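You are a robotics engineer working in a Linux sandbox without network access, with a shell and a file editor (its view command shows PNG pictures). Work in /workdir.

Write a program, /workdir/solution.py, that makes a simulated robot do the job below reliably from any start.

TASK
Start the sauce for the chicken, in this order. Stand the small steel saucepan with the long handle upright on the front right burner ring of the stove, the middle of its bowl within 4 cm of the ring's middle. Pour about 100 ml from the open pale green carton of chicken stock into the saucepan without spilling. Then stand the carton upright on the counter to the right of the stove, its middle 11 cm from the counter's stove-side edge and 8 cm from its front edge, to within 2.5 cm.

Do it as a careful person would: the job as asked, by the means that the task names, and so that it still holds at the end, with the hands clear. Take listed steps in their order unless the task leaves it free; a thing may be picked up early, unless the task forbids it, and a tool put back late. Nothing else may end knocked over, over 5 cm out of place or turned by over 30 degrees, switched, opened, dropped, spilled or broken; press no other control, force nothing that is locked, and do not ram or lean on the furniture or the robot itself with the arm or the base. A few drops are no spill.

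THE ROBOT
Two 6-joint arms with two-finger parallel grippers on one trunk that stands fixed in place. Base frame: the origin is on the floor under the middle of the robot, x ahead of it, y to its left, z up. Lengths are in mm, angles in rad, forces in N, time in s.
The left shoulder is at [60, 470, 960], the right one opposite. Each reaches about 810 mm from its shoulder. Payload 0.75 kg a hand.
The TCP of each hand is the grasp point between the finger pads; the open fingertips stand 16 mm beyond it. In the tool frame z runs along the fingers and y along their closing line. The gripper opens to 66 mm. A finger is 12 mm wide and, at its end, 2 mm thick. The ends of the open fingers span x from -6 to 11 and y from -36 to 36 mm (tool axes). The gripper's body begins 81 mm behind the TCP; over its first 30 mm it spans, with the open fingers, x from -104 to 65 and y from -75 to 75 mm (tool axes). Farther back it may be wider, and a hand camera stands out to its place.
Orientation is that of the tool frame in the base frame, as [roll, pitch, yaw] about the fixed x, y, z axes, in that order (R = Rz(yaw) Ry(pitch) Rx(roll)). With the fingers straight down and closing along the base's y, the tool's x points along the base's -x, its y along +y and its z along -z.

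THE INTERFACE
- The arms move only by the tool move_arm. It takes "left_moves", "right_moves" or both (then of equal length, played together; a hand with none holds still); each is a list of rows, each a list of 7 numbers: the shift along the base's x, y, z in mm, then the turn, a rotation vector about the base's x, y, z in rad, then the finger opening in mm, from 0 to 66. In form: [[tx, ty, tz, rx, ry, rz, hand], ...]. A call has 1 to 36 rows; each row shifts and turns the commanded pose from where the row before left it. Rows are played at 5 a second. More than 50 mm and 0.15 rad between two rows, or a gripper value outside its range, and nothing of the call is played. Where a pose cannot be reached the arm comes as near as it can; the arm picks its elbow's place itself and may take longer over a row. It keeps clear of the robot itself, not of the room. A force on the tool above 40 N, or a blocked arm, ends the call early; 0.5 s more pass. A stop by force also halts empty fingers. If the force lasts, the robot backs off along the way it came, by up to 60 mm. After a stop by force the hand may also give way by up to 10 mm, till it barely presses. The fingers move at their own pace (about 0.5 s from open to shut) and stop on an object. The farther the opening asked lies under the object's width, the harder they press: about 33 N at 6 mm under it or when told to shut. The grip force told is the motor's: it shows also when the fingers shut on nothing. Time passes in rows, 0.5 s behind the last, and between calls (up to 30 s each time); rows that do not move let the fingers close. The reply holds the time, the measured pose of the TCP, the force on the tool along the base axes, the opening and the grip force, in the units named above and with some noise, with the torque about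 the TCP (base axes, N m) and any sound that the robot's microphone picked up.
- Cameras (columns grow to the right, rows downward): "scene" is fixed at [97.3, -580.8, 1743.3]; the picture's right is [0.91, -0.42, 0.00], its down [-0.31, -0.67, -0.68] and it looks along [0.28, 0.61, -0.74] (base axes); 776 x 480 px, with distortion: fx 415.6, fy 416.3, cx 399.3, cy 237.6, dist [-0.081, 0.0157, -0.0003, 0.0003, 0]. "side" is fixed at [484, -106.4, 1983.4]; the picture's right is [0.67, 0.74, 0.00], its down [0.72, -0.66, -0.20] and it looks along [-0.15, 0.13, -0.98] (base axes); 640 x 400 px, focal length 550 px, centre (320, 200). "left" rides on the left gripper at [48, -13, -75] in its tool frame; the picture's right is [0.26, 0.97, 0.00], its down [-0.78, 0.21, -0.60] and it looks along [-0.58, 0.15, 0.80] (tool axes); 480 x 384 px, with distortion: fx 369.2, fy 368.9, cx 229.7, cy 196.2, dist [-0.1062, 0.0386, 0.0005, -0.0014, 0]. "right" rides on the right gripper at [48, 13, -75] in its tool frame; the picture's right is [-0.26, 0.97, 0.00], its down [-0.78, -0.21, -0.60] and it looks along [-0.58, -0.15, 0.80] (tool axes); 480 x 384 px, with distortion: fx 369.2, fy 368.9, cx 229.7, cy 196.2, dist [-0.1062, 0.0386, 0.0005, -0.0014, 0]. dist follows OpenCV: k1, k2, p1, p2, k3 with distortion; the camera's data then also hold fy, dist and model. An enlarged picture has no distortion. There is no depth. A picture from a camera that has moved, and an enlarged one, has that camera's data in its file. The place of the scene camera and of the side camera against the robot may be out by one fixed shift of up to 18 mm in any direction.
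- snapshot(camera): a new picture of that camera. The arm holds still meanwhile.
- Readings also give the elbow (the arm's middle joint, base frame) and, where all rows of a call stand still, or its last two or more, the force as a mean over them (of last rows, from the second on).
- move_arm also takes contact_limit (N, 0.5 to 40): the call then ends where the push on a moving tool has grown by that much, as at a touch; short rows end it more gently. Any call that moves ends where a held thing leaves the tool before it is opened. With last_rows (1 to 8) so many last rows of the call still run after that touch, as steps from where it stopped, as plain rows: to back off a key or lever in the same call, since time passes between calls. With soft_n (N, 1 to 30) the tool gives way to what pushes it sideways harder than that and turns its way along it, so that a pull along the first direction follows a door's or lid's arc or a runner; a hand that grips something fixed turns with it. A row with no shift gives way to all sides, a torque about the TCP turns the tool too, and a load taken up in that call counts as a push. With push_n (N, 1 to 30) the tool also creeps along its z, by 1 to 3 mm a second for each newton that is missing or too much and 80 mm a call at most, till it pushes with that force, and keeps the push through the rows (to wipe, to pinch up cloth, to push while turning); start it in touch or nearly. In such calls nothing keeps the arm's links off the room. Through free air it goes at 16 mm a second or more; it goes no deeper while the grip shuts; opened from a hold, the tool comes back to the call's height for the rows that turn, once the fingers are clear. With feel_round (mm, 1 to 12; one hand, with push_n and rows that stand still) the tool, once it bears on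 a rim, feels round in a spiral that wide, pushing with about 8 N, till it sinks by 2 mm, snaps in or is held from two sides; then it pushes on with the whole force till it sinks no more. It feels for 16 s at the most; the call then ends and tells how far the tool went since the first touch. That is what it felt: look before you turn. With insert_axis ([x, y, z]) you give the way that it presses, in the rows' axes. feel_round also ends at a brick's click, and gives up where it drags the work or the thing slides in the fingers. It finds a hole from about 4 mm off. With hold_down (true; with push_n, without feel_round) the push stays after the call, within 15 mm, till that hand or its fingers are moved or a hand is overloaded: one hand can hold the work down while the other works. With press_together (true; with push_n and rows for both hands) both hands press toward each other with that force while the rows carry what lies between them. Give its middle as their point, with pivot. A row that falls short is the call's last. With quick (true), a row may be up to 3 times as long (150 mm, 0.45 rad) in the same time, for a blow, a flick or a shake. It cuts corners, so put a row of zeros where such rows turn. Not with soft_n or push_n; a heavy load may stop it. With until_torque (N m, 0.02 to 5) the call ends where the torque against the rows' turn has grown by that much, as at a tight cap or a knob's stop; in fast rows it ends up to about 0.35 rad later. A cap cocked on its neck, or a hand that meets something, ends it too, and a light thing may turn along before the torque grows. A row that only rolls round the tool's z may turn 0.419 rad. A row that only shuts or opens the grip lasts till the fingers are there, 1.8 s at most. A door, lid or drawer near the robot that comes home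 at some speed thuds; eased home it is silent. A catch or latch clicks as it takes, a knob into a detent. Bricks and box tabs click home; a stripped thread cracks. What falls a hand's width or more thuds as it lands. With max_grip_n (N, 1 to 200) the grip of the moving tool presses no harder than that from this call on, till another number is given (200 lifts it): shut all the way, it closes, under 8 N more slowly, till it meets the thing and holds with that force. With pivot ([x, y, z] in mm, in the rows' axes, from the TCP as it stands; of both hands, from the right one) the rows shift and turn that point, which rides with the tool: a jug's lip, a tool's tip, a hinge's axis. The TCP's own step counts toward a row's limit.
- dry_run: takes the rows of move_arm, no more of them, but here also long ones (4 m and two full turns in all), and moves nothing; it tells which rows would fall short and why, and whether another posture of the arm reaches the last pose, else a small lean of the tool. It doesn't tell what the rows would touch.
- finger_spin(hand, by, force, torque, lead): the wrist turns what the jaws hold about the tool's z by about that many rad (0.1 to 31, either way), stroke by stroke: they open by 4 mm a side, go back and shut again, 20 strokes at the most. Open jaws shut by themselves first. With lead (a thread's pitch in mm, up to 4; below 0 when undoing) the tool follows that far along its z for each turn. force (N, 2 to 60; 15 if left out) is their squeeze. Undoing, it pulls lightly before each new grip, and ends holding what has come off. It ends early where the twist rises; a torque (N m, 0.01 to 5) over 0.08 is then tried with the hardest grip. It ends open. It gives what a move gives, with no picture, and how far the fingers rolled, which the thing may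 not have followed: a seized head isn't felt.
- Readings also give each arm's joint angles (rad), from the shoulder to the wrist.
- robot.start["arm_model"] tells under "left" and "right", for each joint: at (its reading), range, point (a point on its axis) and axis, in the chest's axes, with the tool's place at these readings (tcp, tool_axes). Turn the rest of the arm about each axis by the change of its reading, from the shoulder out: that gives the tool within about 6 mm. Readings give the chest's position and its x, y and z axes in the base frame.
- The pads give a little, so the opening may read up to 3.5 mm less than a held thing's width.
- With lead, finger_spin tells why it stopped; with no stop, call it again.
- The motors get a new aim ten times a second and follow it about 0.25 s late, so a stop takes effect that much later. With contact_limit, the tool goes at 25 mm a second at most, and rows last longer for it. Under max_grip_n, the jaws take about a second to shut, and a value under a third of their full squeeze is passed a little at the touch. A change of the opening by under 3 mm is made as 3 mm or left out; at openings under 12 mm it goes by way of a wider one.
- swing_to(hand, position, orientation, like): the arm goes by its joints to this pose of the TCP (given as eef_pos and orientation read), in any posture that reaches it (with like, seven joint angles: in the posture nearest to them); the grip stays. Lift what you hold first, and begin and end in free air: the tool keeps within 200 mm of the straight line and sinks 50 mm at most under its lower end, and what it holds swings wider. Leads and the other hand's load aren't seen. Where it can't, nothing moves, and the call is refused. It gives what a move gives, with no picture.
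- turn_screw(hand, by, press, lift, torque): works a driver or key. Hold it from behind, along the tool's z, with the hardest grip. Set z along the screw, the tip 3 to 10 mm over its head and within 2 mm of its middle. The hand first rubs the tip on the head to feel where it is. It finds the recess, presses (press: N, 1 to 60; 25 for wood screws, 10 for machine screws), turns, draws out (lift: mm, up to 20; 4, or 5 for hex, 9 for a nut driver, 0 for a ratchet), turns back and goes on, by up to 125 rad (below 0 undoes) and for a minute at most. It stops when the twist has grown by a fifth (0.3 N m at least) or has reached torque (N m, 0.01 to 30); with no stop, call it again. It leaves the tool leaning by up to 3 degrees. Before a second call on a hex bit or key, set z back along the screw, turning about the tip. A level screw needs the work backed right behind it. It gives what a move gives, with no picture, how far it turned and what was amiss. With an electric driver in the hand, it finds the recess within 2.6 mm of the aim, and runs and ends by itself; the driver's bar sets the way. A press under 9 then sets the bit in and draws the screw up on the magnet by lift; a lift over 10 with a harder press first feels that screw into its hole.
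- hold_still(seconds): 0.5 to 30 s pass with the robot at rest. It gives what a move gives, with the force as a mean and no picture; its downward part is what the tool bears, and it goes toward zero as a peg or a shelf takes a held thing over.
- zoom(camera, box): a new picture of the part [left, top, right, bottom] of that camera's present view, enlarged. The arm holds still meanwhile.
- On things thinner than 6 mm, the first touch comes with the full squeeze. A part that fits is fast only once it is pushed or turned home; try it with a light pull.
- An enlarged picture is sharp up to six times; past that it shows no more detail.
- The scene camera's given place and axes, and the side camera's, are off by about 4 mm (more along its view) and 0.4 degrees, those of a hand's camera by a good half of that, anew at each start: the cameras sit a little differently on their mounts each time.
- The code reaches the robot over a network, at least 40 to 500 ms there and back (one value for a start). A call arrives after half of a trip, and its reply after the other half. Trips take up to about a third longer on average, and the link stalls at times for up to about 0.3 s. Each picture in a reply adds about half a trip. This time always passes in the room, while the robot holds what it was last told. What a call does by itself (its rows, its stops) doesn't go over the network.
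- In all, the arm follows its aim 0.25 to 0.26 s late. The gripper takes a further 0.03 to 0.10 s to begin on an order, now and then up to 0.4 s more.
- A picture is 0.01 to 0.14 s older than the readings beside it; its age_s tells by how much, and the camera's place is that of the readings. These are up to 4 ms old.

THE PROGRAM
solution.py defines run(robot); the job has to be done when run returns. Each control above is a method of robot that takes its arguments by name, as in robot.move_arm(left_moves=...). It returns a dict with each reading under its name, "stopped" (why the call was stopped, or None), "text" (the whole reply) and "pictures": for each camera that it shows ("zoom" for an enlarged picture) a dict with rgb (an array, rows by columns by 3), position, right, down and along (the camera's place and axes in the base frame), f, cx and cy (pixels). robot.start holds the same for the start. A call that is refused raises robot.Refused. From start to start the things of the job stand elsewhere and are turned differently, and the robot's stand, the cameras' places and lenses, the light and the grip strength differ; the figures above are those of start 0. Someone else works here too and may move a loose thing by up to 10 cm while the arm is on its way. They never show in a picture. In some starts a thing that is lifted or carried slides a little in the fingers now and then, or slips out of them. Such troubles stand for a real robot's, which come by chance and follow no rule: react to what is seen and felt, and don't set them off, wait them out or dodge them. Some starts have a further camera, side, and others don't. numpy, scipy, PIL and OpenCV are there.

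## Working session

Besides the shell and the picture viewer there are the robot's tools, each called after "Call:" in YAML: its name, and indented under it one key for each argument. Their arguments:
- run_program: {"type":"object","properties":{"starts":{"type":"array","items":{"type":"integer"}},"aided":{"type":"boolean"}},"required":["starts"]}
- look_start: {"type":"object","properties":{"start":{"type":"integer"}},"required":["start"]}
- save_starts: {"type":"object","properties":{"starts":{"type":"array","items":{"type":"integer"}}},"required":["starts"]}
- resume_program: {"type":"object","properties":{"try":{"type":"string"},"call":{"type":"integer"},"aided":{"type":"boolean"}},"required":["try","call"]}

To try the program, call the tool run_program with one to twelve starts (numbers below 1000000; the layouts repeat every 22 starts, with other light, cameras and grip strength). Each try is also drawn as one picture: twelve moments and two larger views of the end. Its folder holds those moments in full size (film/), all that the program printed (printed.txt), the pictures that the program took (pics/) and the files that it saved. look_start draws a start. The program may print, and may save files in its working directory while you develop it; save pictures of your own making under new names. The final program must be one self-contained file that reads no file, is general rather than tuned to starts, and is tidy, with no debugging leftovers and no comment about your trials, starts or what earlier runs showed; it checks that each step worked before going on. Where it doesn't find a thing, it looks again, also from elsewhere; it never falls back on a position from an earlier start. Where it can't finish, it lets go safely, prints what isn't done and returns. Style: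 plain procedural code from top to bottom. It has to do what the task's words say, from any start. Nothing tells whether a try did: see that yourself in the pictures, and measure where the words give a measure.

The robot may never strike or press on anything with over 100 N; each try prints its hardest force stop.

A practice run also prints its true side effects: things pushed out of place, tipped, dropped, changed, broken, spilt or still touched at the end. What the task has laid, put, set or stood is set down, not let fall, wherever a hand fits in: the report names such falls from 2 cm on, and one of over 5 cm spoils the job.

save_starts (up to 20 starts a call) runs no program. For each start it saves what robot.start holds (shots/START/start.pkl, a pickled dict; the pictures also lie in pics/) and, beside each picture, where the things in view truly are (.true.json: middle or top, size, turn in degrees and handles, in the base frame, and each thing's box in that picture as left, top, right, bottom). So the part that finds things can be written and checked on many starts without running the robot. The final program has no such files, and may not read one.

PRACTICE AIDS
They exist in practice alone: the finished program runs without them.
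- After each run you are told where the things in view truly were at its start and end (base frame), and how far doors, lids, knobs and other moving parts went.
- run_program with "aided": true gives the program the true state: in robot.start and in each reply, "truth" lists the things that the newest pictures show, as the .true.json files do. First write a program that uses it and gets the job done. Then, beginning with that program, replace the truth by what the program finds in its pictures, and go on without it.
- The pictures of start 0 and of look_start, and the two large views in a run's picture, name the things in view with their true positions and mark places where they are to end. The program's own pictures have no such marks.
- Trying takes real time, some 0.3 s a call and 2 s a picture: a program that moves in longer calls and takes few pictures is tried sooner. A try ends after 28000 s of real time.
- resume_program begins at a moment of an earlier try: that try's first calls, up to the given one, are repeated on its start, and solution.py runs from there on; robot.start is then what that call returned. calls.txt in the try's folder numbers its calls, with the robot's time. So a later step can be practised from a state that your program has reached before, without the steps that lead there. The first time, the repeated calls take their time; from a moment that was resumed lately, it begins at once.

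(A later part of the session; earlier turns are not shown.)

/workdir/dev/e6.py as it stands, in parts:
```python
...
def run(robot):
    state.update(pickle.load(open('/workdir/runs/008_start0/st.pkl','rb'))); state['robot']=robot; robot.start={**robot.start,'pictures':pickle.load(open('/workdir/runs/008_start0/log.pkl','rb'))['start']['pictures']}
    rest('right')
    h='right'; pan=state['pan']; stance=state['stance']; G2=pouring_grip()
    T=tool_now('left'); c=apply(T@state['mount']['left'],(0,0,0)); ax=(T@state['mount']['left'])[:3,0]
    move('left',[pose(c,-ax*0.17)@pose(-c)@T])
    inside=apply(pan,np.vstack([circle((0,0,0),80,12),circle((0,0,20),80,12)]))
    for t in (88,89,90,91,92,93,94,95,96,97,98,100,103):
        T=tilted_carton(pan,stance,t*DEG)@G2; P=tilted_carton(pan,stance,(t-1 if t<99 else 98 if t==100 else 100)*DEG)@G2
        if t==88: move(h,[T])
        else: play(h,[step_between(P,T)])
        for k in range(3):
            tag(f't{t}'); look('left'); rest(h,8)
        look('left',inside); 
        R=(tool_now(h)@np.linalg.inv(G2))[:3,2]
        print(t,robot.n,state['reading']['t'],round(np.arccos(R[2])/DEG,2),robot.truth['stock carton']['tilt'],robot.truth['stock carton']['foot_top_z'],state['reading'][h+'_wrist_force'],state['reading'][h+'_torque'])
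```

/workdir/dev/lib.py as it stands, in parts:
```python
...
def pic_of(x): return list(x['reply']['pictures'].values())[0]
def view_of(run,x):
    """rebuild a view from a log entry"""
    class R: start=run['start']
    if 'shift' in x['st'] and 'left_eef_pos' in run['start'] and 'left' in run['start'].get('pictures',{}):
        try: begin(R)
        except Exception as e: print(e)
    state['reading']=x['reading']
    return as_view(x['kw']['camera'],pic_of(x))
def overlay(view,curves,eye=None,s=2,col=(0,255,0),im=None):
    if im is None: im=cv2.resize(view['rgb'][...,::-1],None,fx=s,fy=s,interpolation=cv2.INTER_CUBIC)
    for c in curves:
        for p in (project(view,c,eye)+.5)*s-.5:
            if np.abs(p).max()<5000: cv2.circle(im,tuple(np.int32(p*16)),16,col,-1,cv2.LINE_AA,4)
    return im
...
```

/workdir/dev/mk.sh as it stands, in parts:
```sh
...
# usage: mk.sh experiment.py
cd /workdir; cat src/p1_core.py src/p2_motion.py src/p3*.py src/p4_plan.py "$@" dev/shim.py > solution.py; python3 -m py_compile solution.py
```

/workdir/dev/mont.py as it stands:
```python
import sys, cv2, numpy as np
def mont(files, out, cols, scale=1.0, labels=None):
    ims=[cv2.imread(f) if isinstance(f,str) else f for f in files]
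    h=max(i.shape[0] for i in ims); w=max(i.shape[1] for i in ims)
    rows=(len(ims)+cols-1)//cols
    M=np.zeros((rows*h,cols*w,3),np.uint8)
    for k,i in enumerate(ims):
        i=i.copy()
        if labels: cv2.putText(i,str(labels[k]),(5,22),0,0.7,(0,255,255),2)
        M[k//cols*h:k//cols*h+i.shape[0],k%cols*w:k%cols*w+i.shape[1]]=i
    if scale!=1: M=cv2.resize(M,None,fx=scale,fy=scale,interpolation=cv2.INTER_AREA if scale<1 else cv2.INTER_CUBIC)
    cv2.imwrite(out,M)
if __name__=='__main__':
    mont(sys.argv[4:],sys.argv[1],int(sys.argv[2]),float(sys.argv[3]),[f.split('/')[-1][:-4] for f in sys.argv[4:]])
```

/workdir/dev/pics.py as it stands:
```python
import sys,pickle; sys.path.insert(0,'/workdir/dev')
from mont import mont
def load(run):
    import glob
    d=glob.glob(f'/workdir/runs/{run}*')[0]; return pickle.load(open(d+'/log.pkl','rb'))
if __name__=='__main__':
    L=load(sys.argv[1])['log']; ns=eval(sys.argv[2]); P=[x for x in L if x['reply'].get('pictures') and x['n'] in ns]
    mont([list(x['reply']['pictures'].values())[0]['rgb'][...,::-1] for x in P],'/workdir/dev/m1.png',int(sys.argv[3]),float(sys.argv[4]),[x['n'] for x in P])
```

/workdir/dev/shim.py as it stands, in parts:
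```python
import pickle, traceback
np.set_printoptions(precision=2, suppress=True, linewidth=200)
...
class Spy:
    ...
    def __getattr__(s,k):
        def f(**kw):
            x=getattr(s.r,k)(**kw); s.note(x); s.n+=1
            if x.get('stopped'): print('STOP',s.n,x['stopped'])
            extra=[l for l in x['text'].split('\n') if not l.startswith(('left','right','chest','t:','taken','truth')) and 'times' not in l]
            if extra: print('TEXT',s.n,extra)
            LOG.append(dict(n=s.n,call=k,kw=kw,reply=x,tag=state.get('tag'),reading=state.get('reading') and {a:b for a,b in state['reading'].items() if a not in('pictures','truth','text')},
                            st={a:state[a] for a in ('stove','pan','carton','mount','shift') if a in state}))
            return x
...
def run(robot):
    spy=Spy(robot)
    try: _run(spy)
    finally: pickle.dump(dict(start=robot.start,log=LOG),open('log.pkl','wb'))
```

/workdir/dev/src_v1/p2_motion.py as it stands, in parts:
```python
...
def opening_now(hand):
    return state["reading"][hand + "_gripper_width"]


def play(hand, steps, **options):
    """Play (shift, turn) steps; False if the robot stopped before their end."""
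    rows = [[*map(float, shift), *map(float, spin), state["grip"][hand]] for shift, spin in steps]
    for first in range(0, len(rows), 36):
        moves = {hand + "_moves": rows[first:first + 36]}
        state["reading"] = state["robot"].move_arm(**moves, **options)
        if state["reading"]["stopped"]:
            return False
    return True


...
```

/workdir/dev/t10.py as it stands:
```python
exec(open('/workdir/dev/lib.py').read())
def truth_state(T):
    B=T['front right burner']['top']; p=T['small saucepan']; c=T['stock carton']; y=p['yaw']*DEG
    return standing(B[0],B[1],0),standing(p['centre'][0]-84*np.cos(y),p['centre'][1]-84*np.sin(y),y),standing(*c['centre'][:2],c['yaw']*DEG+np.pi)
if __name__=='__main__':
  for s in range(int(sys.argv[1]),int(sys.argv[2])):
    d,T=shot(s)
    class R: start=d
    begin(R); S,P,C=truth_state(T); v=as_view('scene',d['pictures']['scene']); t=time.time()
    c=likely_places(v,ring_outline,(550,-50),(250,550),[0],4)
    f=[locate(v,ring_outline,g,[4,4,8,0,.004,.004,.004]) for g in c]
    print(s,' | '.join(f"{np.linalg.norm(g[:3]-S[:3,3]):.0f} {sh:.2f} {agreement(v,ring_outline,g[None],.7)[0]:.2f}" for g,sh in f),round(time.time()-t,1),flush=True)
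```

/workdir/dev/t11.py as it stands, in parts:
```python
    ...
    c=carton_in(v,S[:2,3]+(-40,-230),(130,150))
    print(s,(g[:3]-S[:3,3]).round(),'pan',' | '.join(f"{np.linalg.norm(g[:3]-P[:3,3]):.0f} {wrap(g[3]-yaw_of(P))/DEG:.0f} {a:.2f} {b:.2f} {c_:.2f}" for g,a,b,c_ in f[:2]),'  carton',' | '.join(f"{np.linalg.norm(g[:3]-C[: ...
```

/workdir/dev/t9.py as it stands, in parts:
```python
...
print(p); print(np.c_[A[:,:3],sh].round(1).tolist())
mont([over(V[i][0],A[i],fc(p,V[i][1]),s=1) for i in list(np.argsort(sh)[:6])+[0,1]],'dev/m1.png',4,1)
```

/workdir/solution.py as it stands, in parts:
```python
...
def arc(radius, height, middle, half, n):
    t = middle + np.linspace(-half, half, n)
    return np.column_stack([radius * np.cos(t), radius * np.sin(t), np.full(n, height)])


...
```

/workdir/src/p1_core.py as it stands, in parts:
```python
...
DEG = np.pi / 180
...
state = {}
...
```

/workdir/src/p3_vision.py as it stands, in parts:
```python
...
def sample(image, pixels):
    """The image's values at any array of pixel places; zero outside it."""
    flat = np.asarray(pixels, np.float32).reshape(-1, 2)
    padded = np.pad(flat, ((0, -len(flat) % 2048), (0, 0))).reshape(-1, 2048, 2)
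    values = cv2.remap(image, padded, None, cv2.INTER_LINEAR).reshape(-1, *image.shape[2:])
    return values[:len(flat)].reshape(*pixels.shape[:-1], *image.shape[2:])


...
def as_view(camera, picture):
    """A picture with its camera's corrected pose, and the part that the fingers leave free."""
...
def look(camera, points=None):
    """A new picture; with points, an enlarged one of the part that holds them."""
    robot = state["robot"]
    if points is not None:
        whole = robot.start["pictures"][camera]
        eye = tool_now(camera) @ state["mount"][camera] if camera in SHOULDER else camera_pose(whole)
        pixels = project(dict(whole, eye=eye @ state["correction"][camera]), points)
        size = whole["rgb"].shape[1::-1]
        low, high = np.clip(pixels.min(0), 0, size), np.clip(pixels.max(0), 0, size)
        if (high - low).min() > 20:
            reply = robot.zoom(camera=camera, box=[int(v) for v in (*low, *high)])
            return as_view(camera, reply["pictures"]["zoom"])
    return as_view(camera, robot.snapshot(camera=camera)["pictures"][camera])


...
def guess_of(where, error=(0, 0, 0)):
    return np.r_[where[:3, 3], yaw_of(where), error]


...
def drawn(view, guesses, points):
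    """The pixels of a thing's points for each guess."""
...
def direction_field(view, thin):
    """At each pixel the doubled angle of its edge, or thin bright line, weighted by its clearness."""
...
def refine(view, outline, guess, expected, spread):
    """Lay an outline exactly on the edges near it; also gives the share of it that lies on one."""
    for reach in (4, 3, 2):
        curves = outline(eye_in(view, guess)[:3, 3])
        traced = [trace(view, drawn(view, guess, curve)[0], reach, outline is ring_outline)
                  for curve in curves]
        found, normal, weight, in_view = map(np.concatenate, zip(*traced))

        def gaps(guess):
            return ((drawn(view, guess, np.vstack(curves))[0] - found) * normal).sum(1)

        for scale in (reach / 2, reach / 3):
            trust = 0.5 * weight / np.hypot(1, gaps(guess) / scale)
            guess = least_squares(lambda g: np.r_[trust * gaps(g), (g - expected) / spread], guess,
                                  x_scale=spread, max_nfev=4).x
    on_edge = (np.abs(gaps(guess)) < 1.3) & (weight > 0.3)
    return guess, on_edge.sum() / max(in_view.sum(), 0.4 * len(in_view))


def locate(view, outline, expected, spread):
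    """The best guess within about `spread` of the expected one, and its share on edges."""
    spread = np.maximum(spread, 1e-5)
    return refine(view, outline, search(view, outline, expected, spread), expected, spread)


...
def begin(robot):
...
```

```bash
cd /workdir; python3 - <<'E'
s=open('src/p3_vision.py').read()
old=s[s.index("    on_edge = (np.abs(gaps(guess))"):s.index("def locate(")]
new='''    (u, v), edges = normal.T, sample(direction_field(view, outline is ring_outline), found)
    along = edges[:, 0] * (v * v - u * u) - edges[:, 1] * 2 * u * v
    on_edge = (np.abs(gaps(guess)) < 1.3) & (along > 0.35)
    return guess, on_edge.sum() / max(in_view.sum(), 0.4 * len(in_view))


'''
s=s.replace(old,new)
open('src/p3_vision.py','w').write(s)
s=open('dev/t11.py').read()
s=s.replace('''    print(s,(g[:3]-S[:3,3]).round(),'pan',''','''    col=lambda g: np.median(sample(v['image'],drawn(v,g,np.array([(x,y,165) for x in (-36,-27,27,36) for y in (-20,0,20)]))[0]),0).round()
    print(s,round(sh,2),col(guess_of(C)),'pan',''').replace('''{a:.2f} {b:.2f} {c_:.2f}"''','''{a:.2f} {c_:.2f}"''')
open('dev/t11.py','w').write(s)
E
export OMP_NUM_THREADS=1; python3 dev/t11.py 0 20 > /tmp/o1 & python3 dev/t11.py 20 40 > /tmp/o2; wait; cat /tmp/o1 /tmp/o2
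```

```text
0 0.44 [182. 199. 170.] pan 11 0 0.64 0.61 | 7 0 0.58 0.57   carton 4 -3 0.94 | 17 56 0.56 | 25 -86 0.55 7
1 0.72 [206. 226. 207.] pan 8 1 0.57 0.59 | 243 -14 0.50 0.51   carton 3 0 0.97 | 9 0 0.97 | 105 -15 0.45 8
2 0.41 [170. 172. 141.] pan 4 -0 0.69 0.75 | 243 168 0.53 0.56   carton 3 -3 0.96 | 17 57 0.55 | 12 -2 0.95 8
3 0.58 [189. 209. 180.] pan 6 -0 0.72 0.79 | 263 165 0.58 0.45   carton 3 -1 0.98 | 9 -0 0.96 | 77 86 0.57 8
4 0.56 [162. 179. 164.] pan 5 0 0.71 0.75 | 306 153 0.60 0.58   carton 4 -2 0.82 | 10 -2 0.82 | 12 59 0.60 8
5 0.61 [149. 155. 134.] pan 5 1 0.64 0.77 | 147 -49 0.74 0.67   carton 3 -1 0.95 | 9 -1 0.94 | 73 -13 0.56 8
6 0.73 [223. 236. 211.] pan 4 -0 0.70 0.73 | 150 -179 0.57 0.52   carton 2 1 0.92 | 75 90 0.63 | 86 88 0.61 8
7 0.64 [183. 205. 178.] pan 7 0 0.67 0.72 | 116 25 0.62 0.57   carton 3 -1 0.97 | 89 -48 0.41 | 120 89 0.59 8
8 0.66 [188. 204. 182.] pan 4 -0 0.71 0.77 | 157 158 0.74 0.62   carton 3 -1 0.91 | 94 -58 0.47 | 96 44 0.47 7
9 0.84 [255. 255. 254.] pan 5 -1 0.58 0.66 | 8 -0 0.70 0.84   carton 93 -11 0.63 | 74 88 0.44 | 83 -12 0.65 8
10 0.32 [167. 172. 145.] pan 10 2 0.69 0.70 | 4 1 0.67 0.69   carton 2 -1 0.95 | 12 -1 0.93 | 145 -3 0.73 8
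11 0.57 [252. 254. 249.] pan 6 1 0.49 0.64 | 182 -38 0.46 0.45   carton 93 -62 0.57 | 111 -87 0.52 | 1 1 0.81 5
12 0.67 [191. 206. 180.] pan 2 -1 0.69 0.73 | 237 153 0.64 0.58   carton 4 -2 0.94 | 11 -1 0.94 | 92 -58 0.48 6
13 0.55 [155. 168. 144.] pan 11 0 0.71 0.76 | 25 -7 0.42 0.44   carton 3 -0 0.99 | 100 87 0.52 | 5 -0 0.99 5
14 0.58 [163. 178. 153.] pan 8 1 0.73 0.73 | 253 -97 0.62 0.53   carton 4 0 0.98 | 16 73 0.57 | 14 -1 0.98 5
15 0.63 [189. 216. 202.] pan 3 0 0.60 0.65 | 171 -151 0.73 0.65   carton 2 -1 0.95 | 8 -1 0.95 | 95 -62 0.56 6
16 0.55 [194. 208. 184.] pan 6 -1 0.61 0.57 | 147 86 0.42 0.51   carton 4 -1 0.92 | 93 39 0.43 | 92 -61 0.52 6
17 0.44 [183. 208. 188.] pan 4 0 0.64 0.71 | 213 178 0.43 0.40   carton 5 -1 0.96 | 17 -82 0.57 | 23 86 0.55 5
18 0.62 [181. 196. 172.] pan 3 -0 0.67 0.77 | 168 -149 0.66 0.58   carton 6 -2 0.90 | 13 59 0.60 | 15 -1 0.93 5
19 0.84 [216. 234. 209.] pan 6 0 0.63 0.79 | 7 0 0.52 0.81   carton 1 1 0.93 | 74 87 0.58 | 87 -77 0.61 5
20 0.74 [215. 221. 209.] pan 7 0 0.67 0.77 | 278 176 0.65 0.62   carton 99 -81 0.71 | 121 -84 0.69 | 90 -85 0.65 7
21 0.76 [66. 65. 55.] pan 6 -0 0.66 0.74 | 259 177 0.71 0.68   carton 106 17 0.63 | 131 16 0.56 | 3 -0 0.64 8
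22 0.66 [229. 246. 221.] pan 4 1 0.56 0.62 | 7 1 0.61 0.70   carton 2 0 0.93 | 75 86 0.55 | 79 -79 0.62 7
23 0.79 [217. 239. 225.] pan 4 3 0.63 0.62 | 153 -179 0.57 0.52   carton 2 -0 0.82 | 72 88 0.71 | 79 -86 0.43 6
24 0.52 [169. 181. 162.] pan 5 0 0.72 0.79 | 258 166 0.51 0.43   carton 2 -1 0.99 | 26 2 0.53 | 77 88 0.51 6
25 0.79 [209. 214. 185.] pan 5 0 0.66 0.68 | 328 -165 0.49 0.44   carton 1 0 0.94 | 74 -89 0.60 | 113 -73 0.66 8
26 0.57 [243. 254. 252.] pan 4 1 0.62 0.73 | 141 -150 0.64 0.60   carton 1 1 0.86 | 75 -90 0.66 | 74 90 0.59 8
27 0.57 [161. 175. 154.] pan 4 1 0.56 0.68 | 171 -160 0.77 0.71   carton 2 0 0.95 | 97 -63 0.47 | 29 -0 0.54 8
28 0.43 [175. 182. 156.] pan 6 1 0.69 0.65 | 361 -115 0.40 0.41   carton 7 -3 0.96 | 17 56 0.56 | 25 -84 0.52 8
29 0.84 [201. 214. 187.] pan 3 1 0.62 0.70 | 312 -35 0.41 0.42   carton 1 1 0.93 | 76 85 0.56 | 86 -83 0.56 7
30 0.69 [224. 235. 216.] pan 6 0 0.63 0.73 | 57 -15 0.37 0.39   carton 1 -0 0.86 | 97 -85 0.72 | 88 -86 0.78 5
31 0.42 [122. 131. 113.] pan 9 -0 0.72 0.70 | 6 -1 0.65 0.64   carton 2 -1 0.59 | 161 -8 0.37 | 141 57 0.36 5
32 0.42 [153. 166. 148.] pan 9 1 0.56 0.70 | 6 -0 0.48 0.65   carton 2 -1 0.97 | 98 89 0.57 | 84 82 0.44 5
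33 0.51 [181. 197. 172.] pan 3 -0 0.68 0.75 | 407 -49 0.37 0.48   carton 4 -2 0.72 | 25 -89 0.52 | 80 90 0.51 6
34 0.53 [181. 191. 164.] pan 2 -5 0.65 0.63 | 10 -5 0.73 0.63   carton 4 3 0.92 | 23 87 0.70 | 20 79 0.61 8
35 0.47 [195. 205. 190.] pan 9 0 0.55 0.58 | 320 -24 0.48 0.57   carton 6 -1 0.90 | 14 -0 0.87 | 102 -59 0.55 6
36 0.64 [185. 197. 174.] pan 7 -0 0.44 0.50 | 127 -80 0.57 0.50   carton 1 1 0.90 | 15 0 0.89 | 39 -66 0.69 5
37 0.62 [201. 228. 206.] pan 3 0 0.67 0.77 | 124 -146 0.67 0.57   carton 3 -1 0.94 | 90 -51 0.57 | 94 42 0.52 5
38 0.87 [206. 221. 190.] pan 7 1 0.58 0.65 | 152 134 0.79 0.68   carton 5 1 0.80 | 123 -76 0.45 | 136 0 0.42 5
39 0.81 [230. 235. 213.] pan 4 -0 0.79 0.78 | 6 -1 0.81 0.78   carton 2 1 0.93 | 74 -89 0.64 | 77 89 0.64 5
```

```bash
cd /workdir; python3 - <<'E'
s=open('dev/lib.py').read()
a=s.index("def view_of"); b=s.index("def overlay")
s=s[:a]+'''def view_of(run,x):
    """rebuild a view from a log entry"""
    class R: start=run['start']
    begin(R); state['reading']=x['reading']
    for k in ('correction','stove','pan','carton'):
        if k in x['st']: state[k]=x['st'][k]
    return as_view(x['kw']['camera'],pic_of(x))
'''+s[b:]
open('dev/lib.py','w').write(s)
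s=open('dev/shim.py').read()
s=s.replace("st={a:state[a] for a in ('stove','pan','carton','mount','shift') if a in state}","st={a:copy.deepcopy(state[a]) for a in ('stove','pan','carton','mount','correction') if a in state}").replace("import pickle,","import copy, pickle,")
open('dev/shim.py','w').write(s)
E
cat > /tmp/a.py <<'E'
exec(open('/workdir/dev/lib.py').read())
R8=load('008'); R9=load('009')
for x in R8['log']:
    if x['call']=='move_arm' and 6<x['n']<20 or x['call']=='move_arm' and 44<x['n']<58:
        h='left' if 'left_moves' in x['kw'] else 'right'; r=np.array(x['kw'][h+'_moves']); y=x['reply']
        print(x['n'],h,len(r),r[:,:3].sum(0).round(1),(np.array(y[h+'_eef_pos'])-x['reading'][h+'_eef_pos']).round(1),y[h+'_eef_pos'][2],y[h+'_wrist_force'],y[h+'_gripper_width'])
ims=[]
L=[x for x in R9['log'] if x['call']=='snapshot' and x['kw']['camera']=='left']
print([(x['n'],x['tag'],x['reply'].get('t')) for x in L[:24]])
exp=np.r_[503.3,96.5,918.5,0,1.55*DEG,1.6*DEG,0]
for x in L[:24]:
    v=view_of(R8,x); g,sh=refine(v,rim_outline,exp,exp,np.array([3,3,3,1e-3,.01,.01,.001]))
    px=drawn(v,g,np.vstack([arc(80,85,20),arc(75,0,20)]))[0]; lo=np.maximum(px.min(0),0).astype(int); hi=px.max(0).astype(int)
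    im=cv2.resize(v['rgb'][lo[1]:hi[1],lo[0]:hi[0],::-1],(230,230)); cv2.putText(im,str(x['tag']),(2,14),0,.5,(0,255,0)); ims.append(im)
mont(ims,'dev/m1.png',8,1)
E
python3 /tmp/a.py
```

```text
7 left 5 [ -0.2   0.2 -51.5] [ -0.8  -0.6 -58.3] 982.8 [20.1, -17.2, 3.9] 66.1
8 left 2 [0.4 0.5 4.8] [ 0.6 -0.5  3.7] 986.5 [18.9, -17.4, 5.1] 66.1
9 left 2 [-0.   0.9  2.2] [-0.3  0.5  1.6] 988.1 [12.1, -10.7, -0.6] 66.1
10 left 2 [0.2 0.5 1. ] [-0.2  0.4  0.3] 988.4 [5.8, -6.5, -2.8] 66.1
11 left 3 [0. 0. 0.] [-0.9  0.8  0.8] 989.2 [7.0, -5.7, -0.8] 11.7
12 left 4 [ 1.4 -0.4 25.4] [ 0.8  0.3 29.5] 1018.7 [-12.4, 11.0, -12.0] 11.5
13 left 17 [-107.1  -50.7   -4.1] [-106.2  -49.2   -5.5] 1013.2 [-6.5, 5.6, -11.2] 11.5
14 left 2 [ 0.  0. -6.] [ 0.8 -1.3 -0.2] 1013.0 [10.1, -10.3, 3.5] 11.5
15 left 2 [ 0.  0. -6.] [ 0.1 -0.6 -5.2] 1007.8 [9.4, -9.9, 3.2] 11.5
16 left 2 [ 0.  0. -6.] [-0.8 -0.1 -5.8] 1002.0 [10.2, -10.3, 3.1] 11.5
17 left 2 [ 0.  0. -6.] [-0.4 -0.4 -5.9] 996.1 [9.6, -9.9, 3.3] 11.5
18 left 2 [ 0.  0. -6.] [-0.6  0.3 -6.2] 989.9 [9.6, -9.6, 2.2] 11.5
19 left 2 [ 0.  0. -6.] [ 0.2 -0.4 -1.2] 988.7 [11.7, -11.2, 8.1] 11.5
45 right 7 [ -0.4  -0.2 -36.8] [ -0.8  -0.3 -41.6] 1042.4 [18.5, 9.9, 5.0] 66.1
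46 right 3 [0. 0. 0.] [-0.2 -0.1  0.3] 1042.7 [0.3, 1.6, 0.2] 56.5
48 right 4 [ 0.  0. 20.] [-0.3 -0.2 16.4] 1059.1 [-7.6, -3.6, -12.5] 56.5
50 right 27 [-41.3 -37.4   7.4] [-45.4 -38.2  20.8] 1079.9 [-9.0, -13.3, -10.6] 56.5
52 right 9 [  4.1   0.8 -33.4] [  4.1   3.  -26.6] 1053.3 [-0.1, 1.5, 3.4] 56.5
54 right 3 [0. 0. 0.] [-0.4 -0.3 -1. ] 1052.3 [-0.5, 0.6, 0.6] 66.1
56 right 12 [-23.1   1.1 -36.3] [-20.    1.3 -31.6] 1020.7 [2.2, 2.0, 5.8] 66.1
57 right 2 [-2.2 -0.1 -3.3] [-2.1  0.  -3. ] 1017.7 [2.4, 0.9, 5.0] 66.1
[(4, 't88', None), (6, 't88', None), (8, 't88', None), (12, 't89', None), (14, 't89', None), (16, 't89', None), (20, 't90', None), (22, 't90', None), (24, 't90', None), (28, 't91', None), (30, 't91', None), (32, 't91', None), (36, 't92', None), (38, 't92', None), (40, 't92', None), (44, 't93', None), (46, 't93', None), (48, 't93', None), (52, 't94', None), (54, 't94', None), (56, 't94', None), (60, 't95', None), (62, 't95', None), (64, 't95', None)]
```

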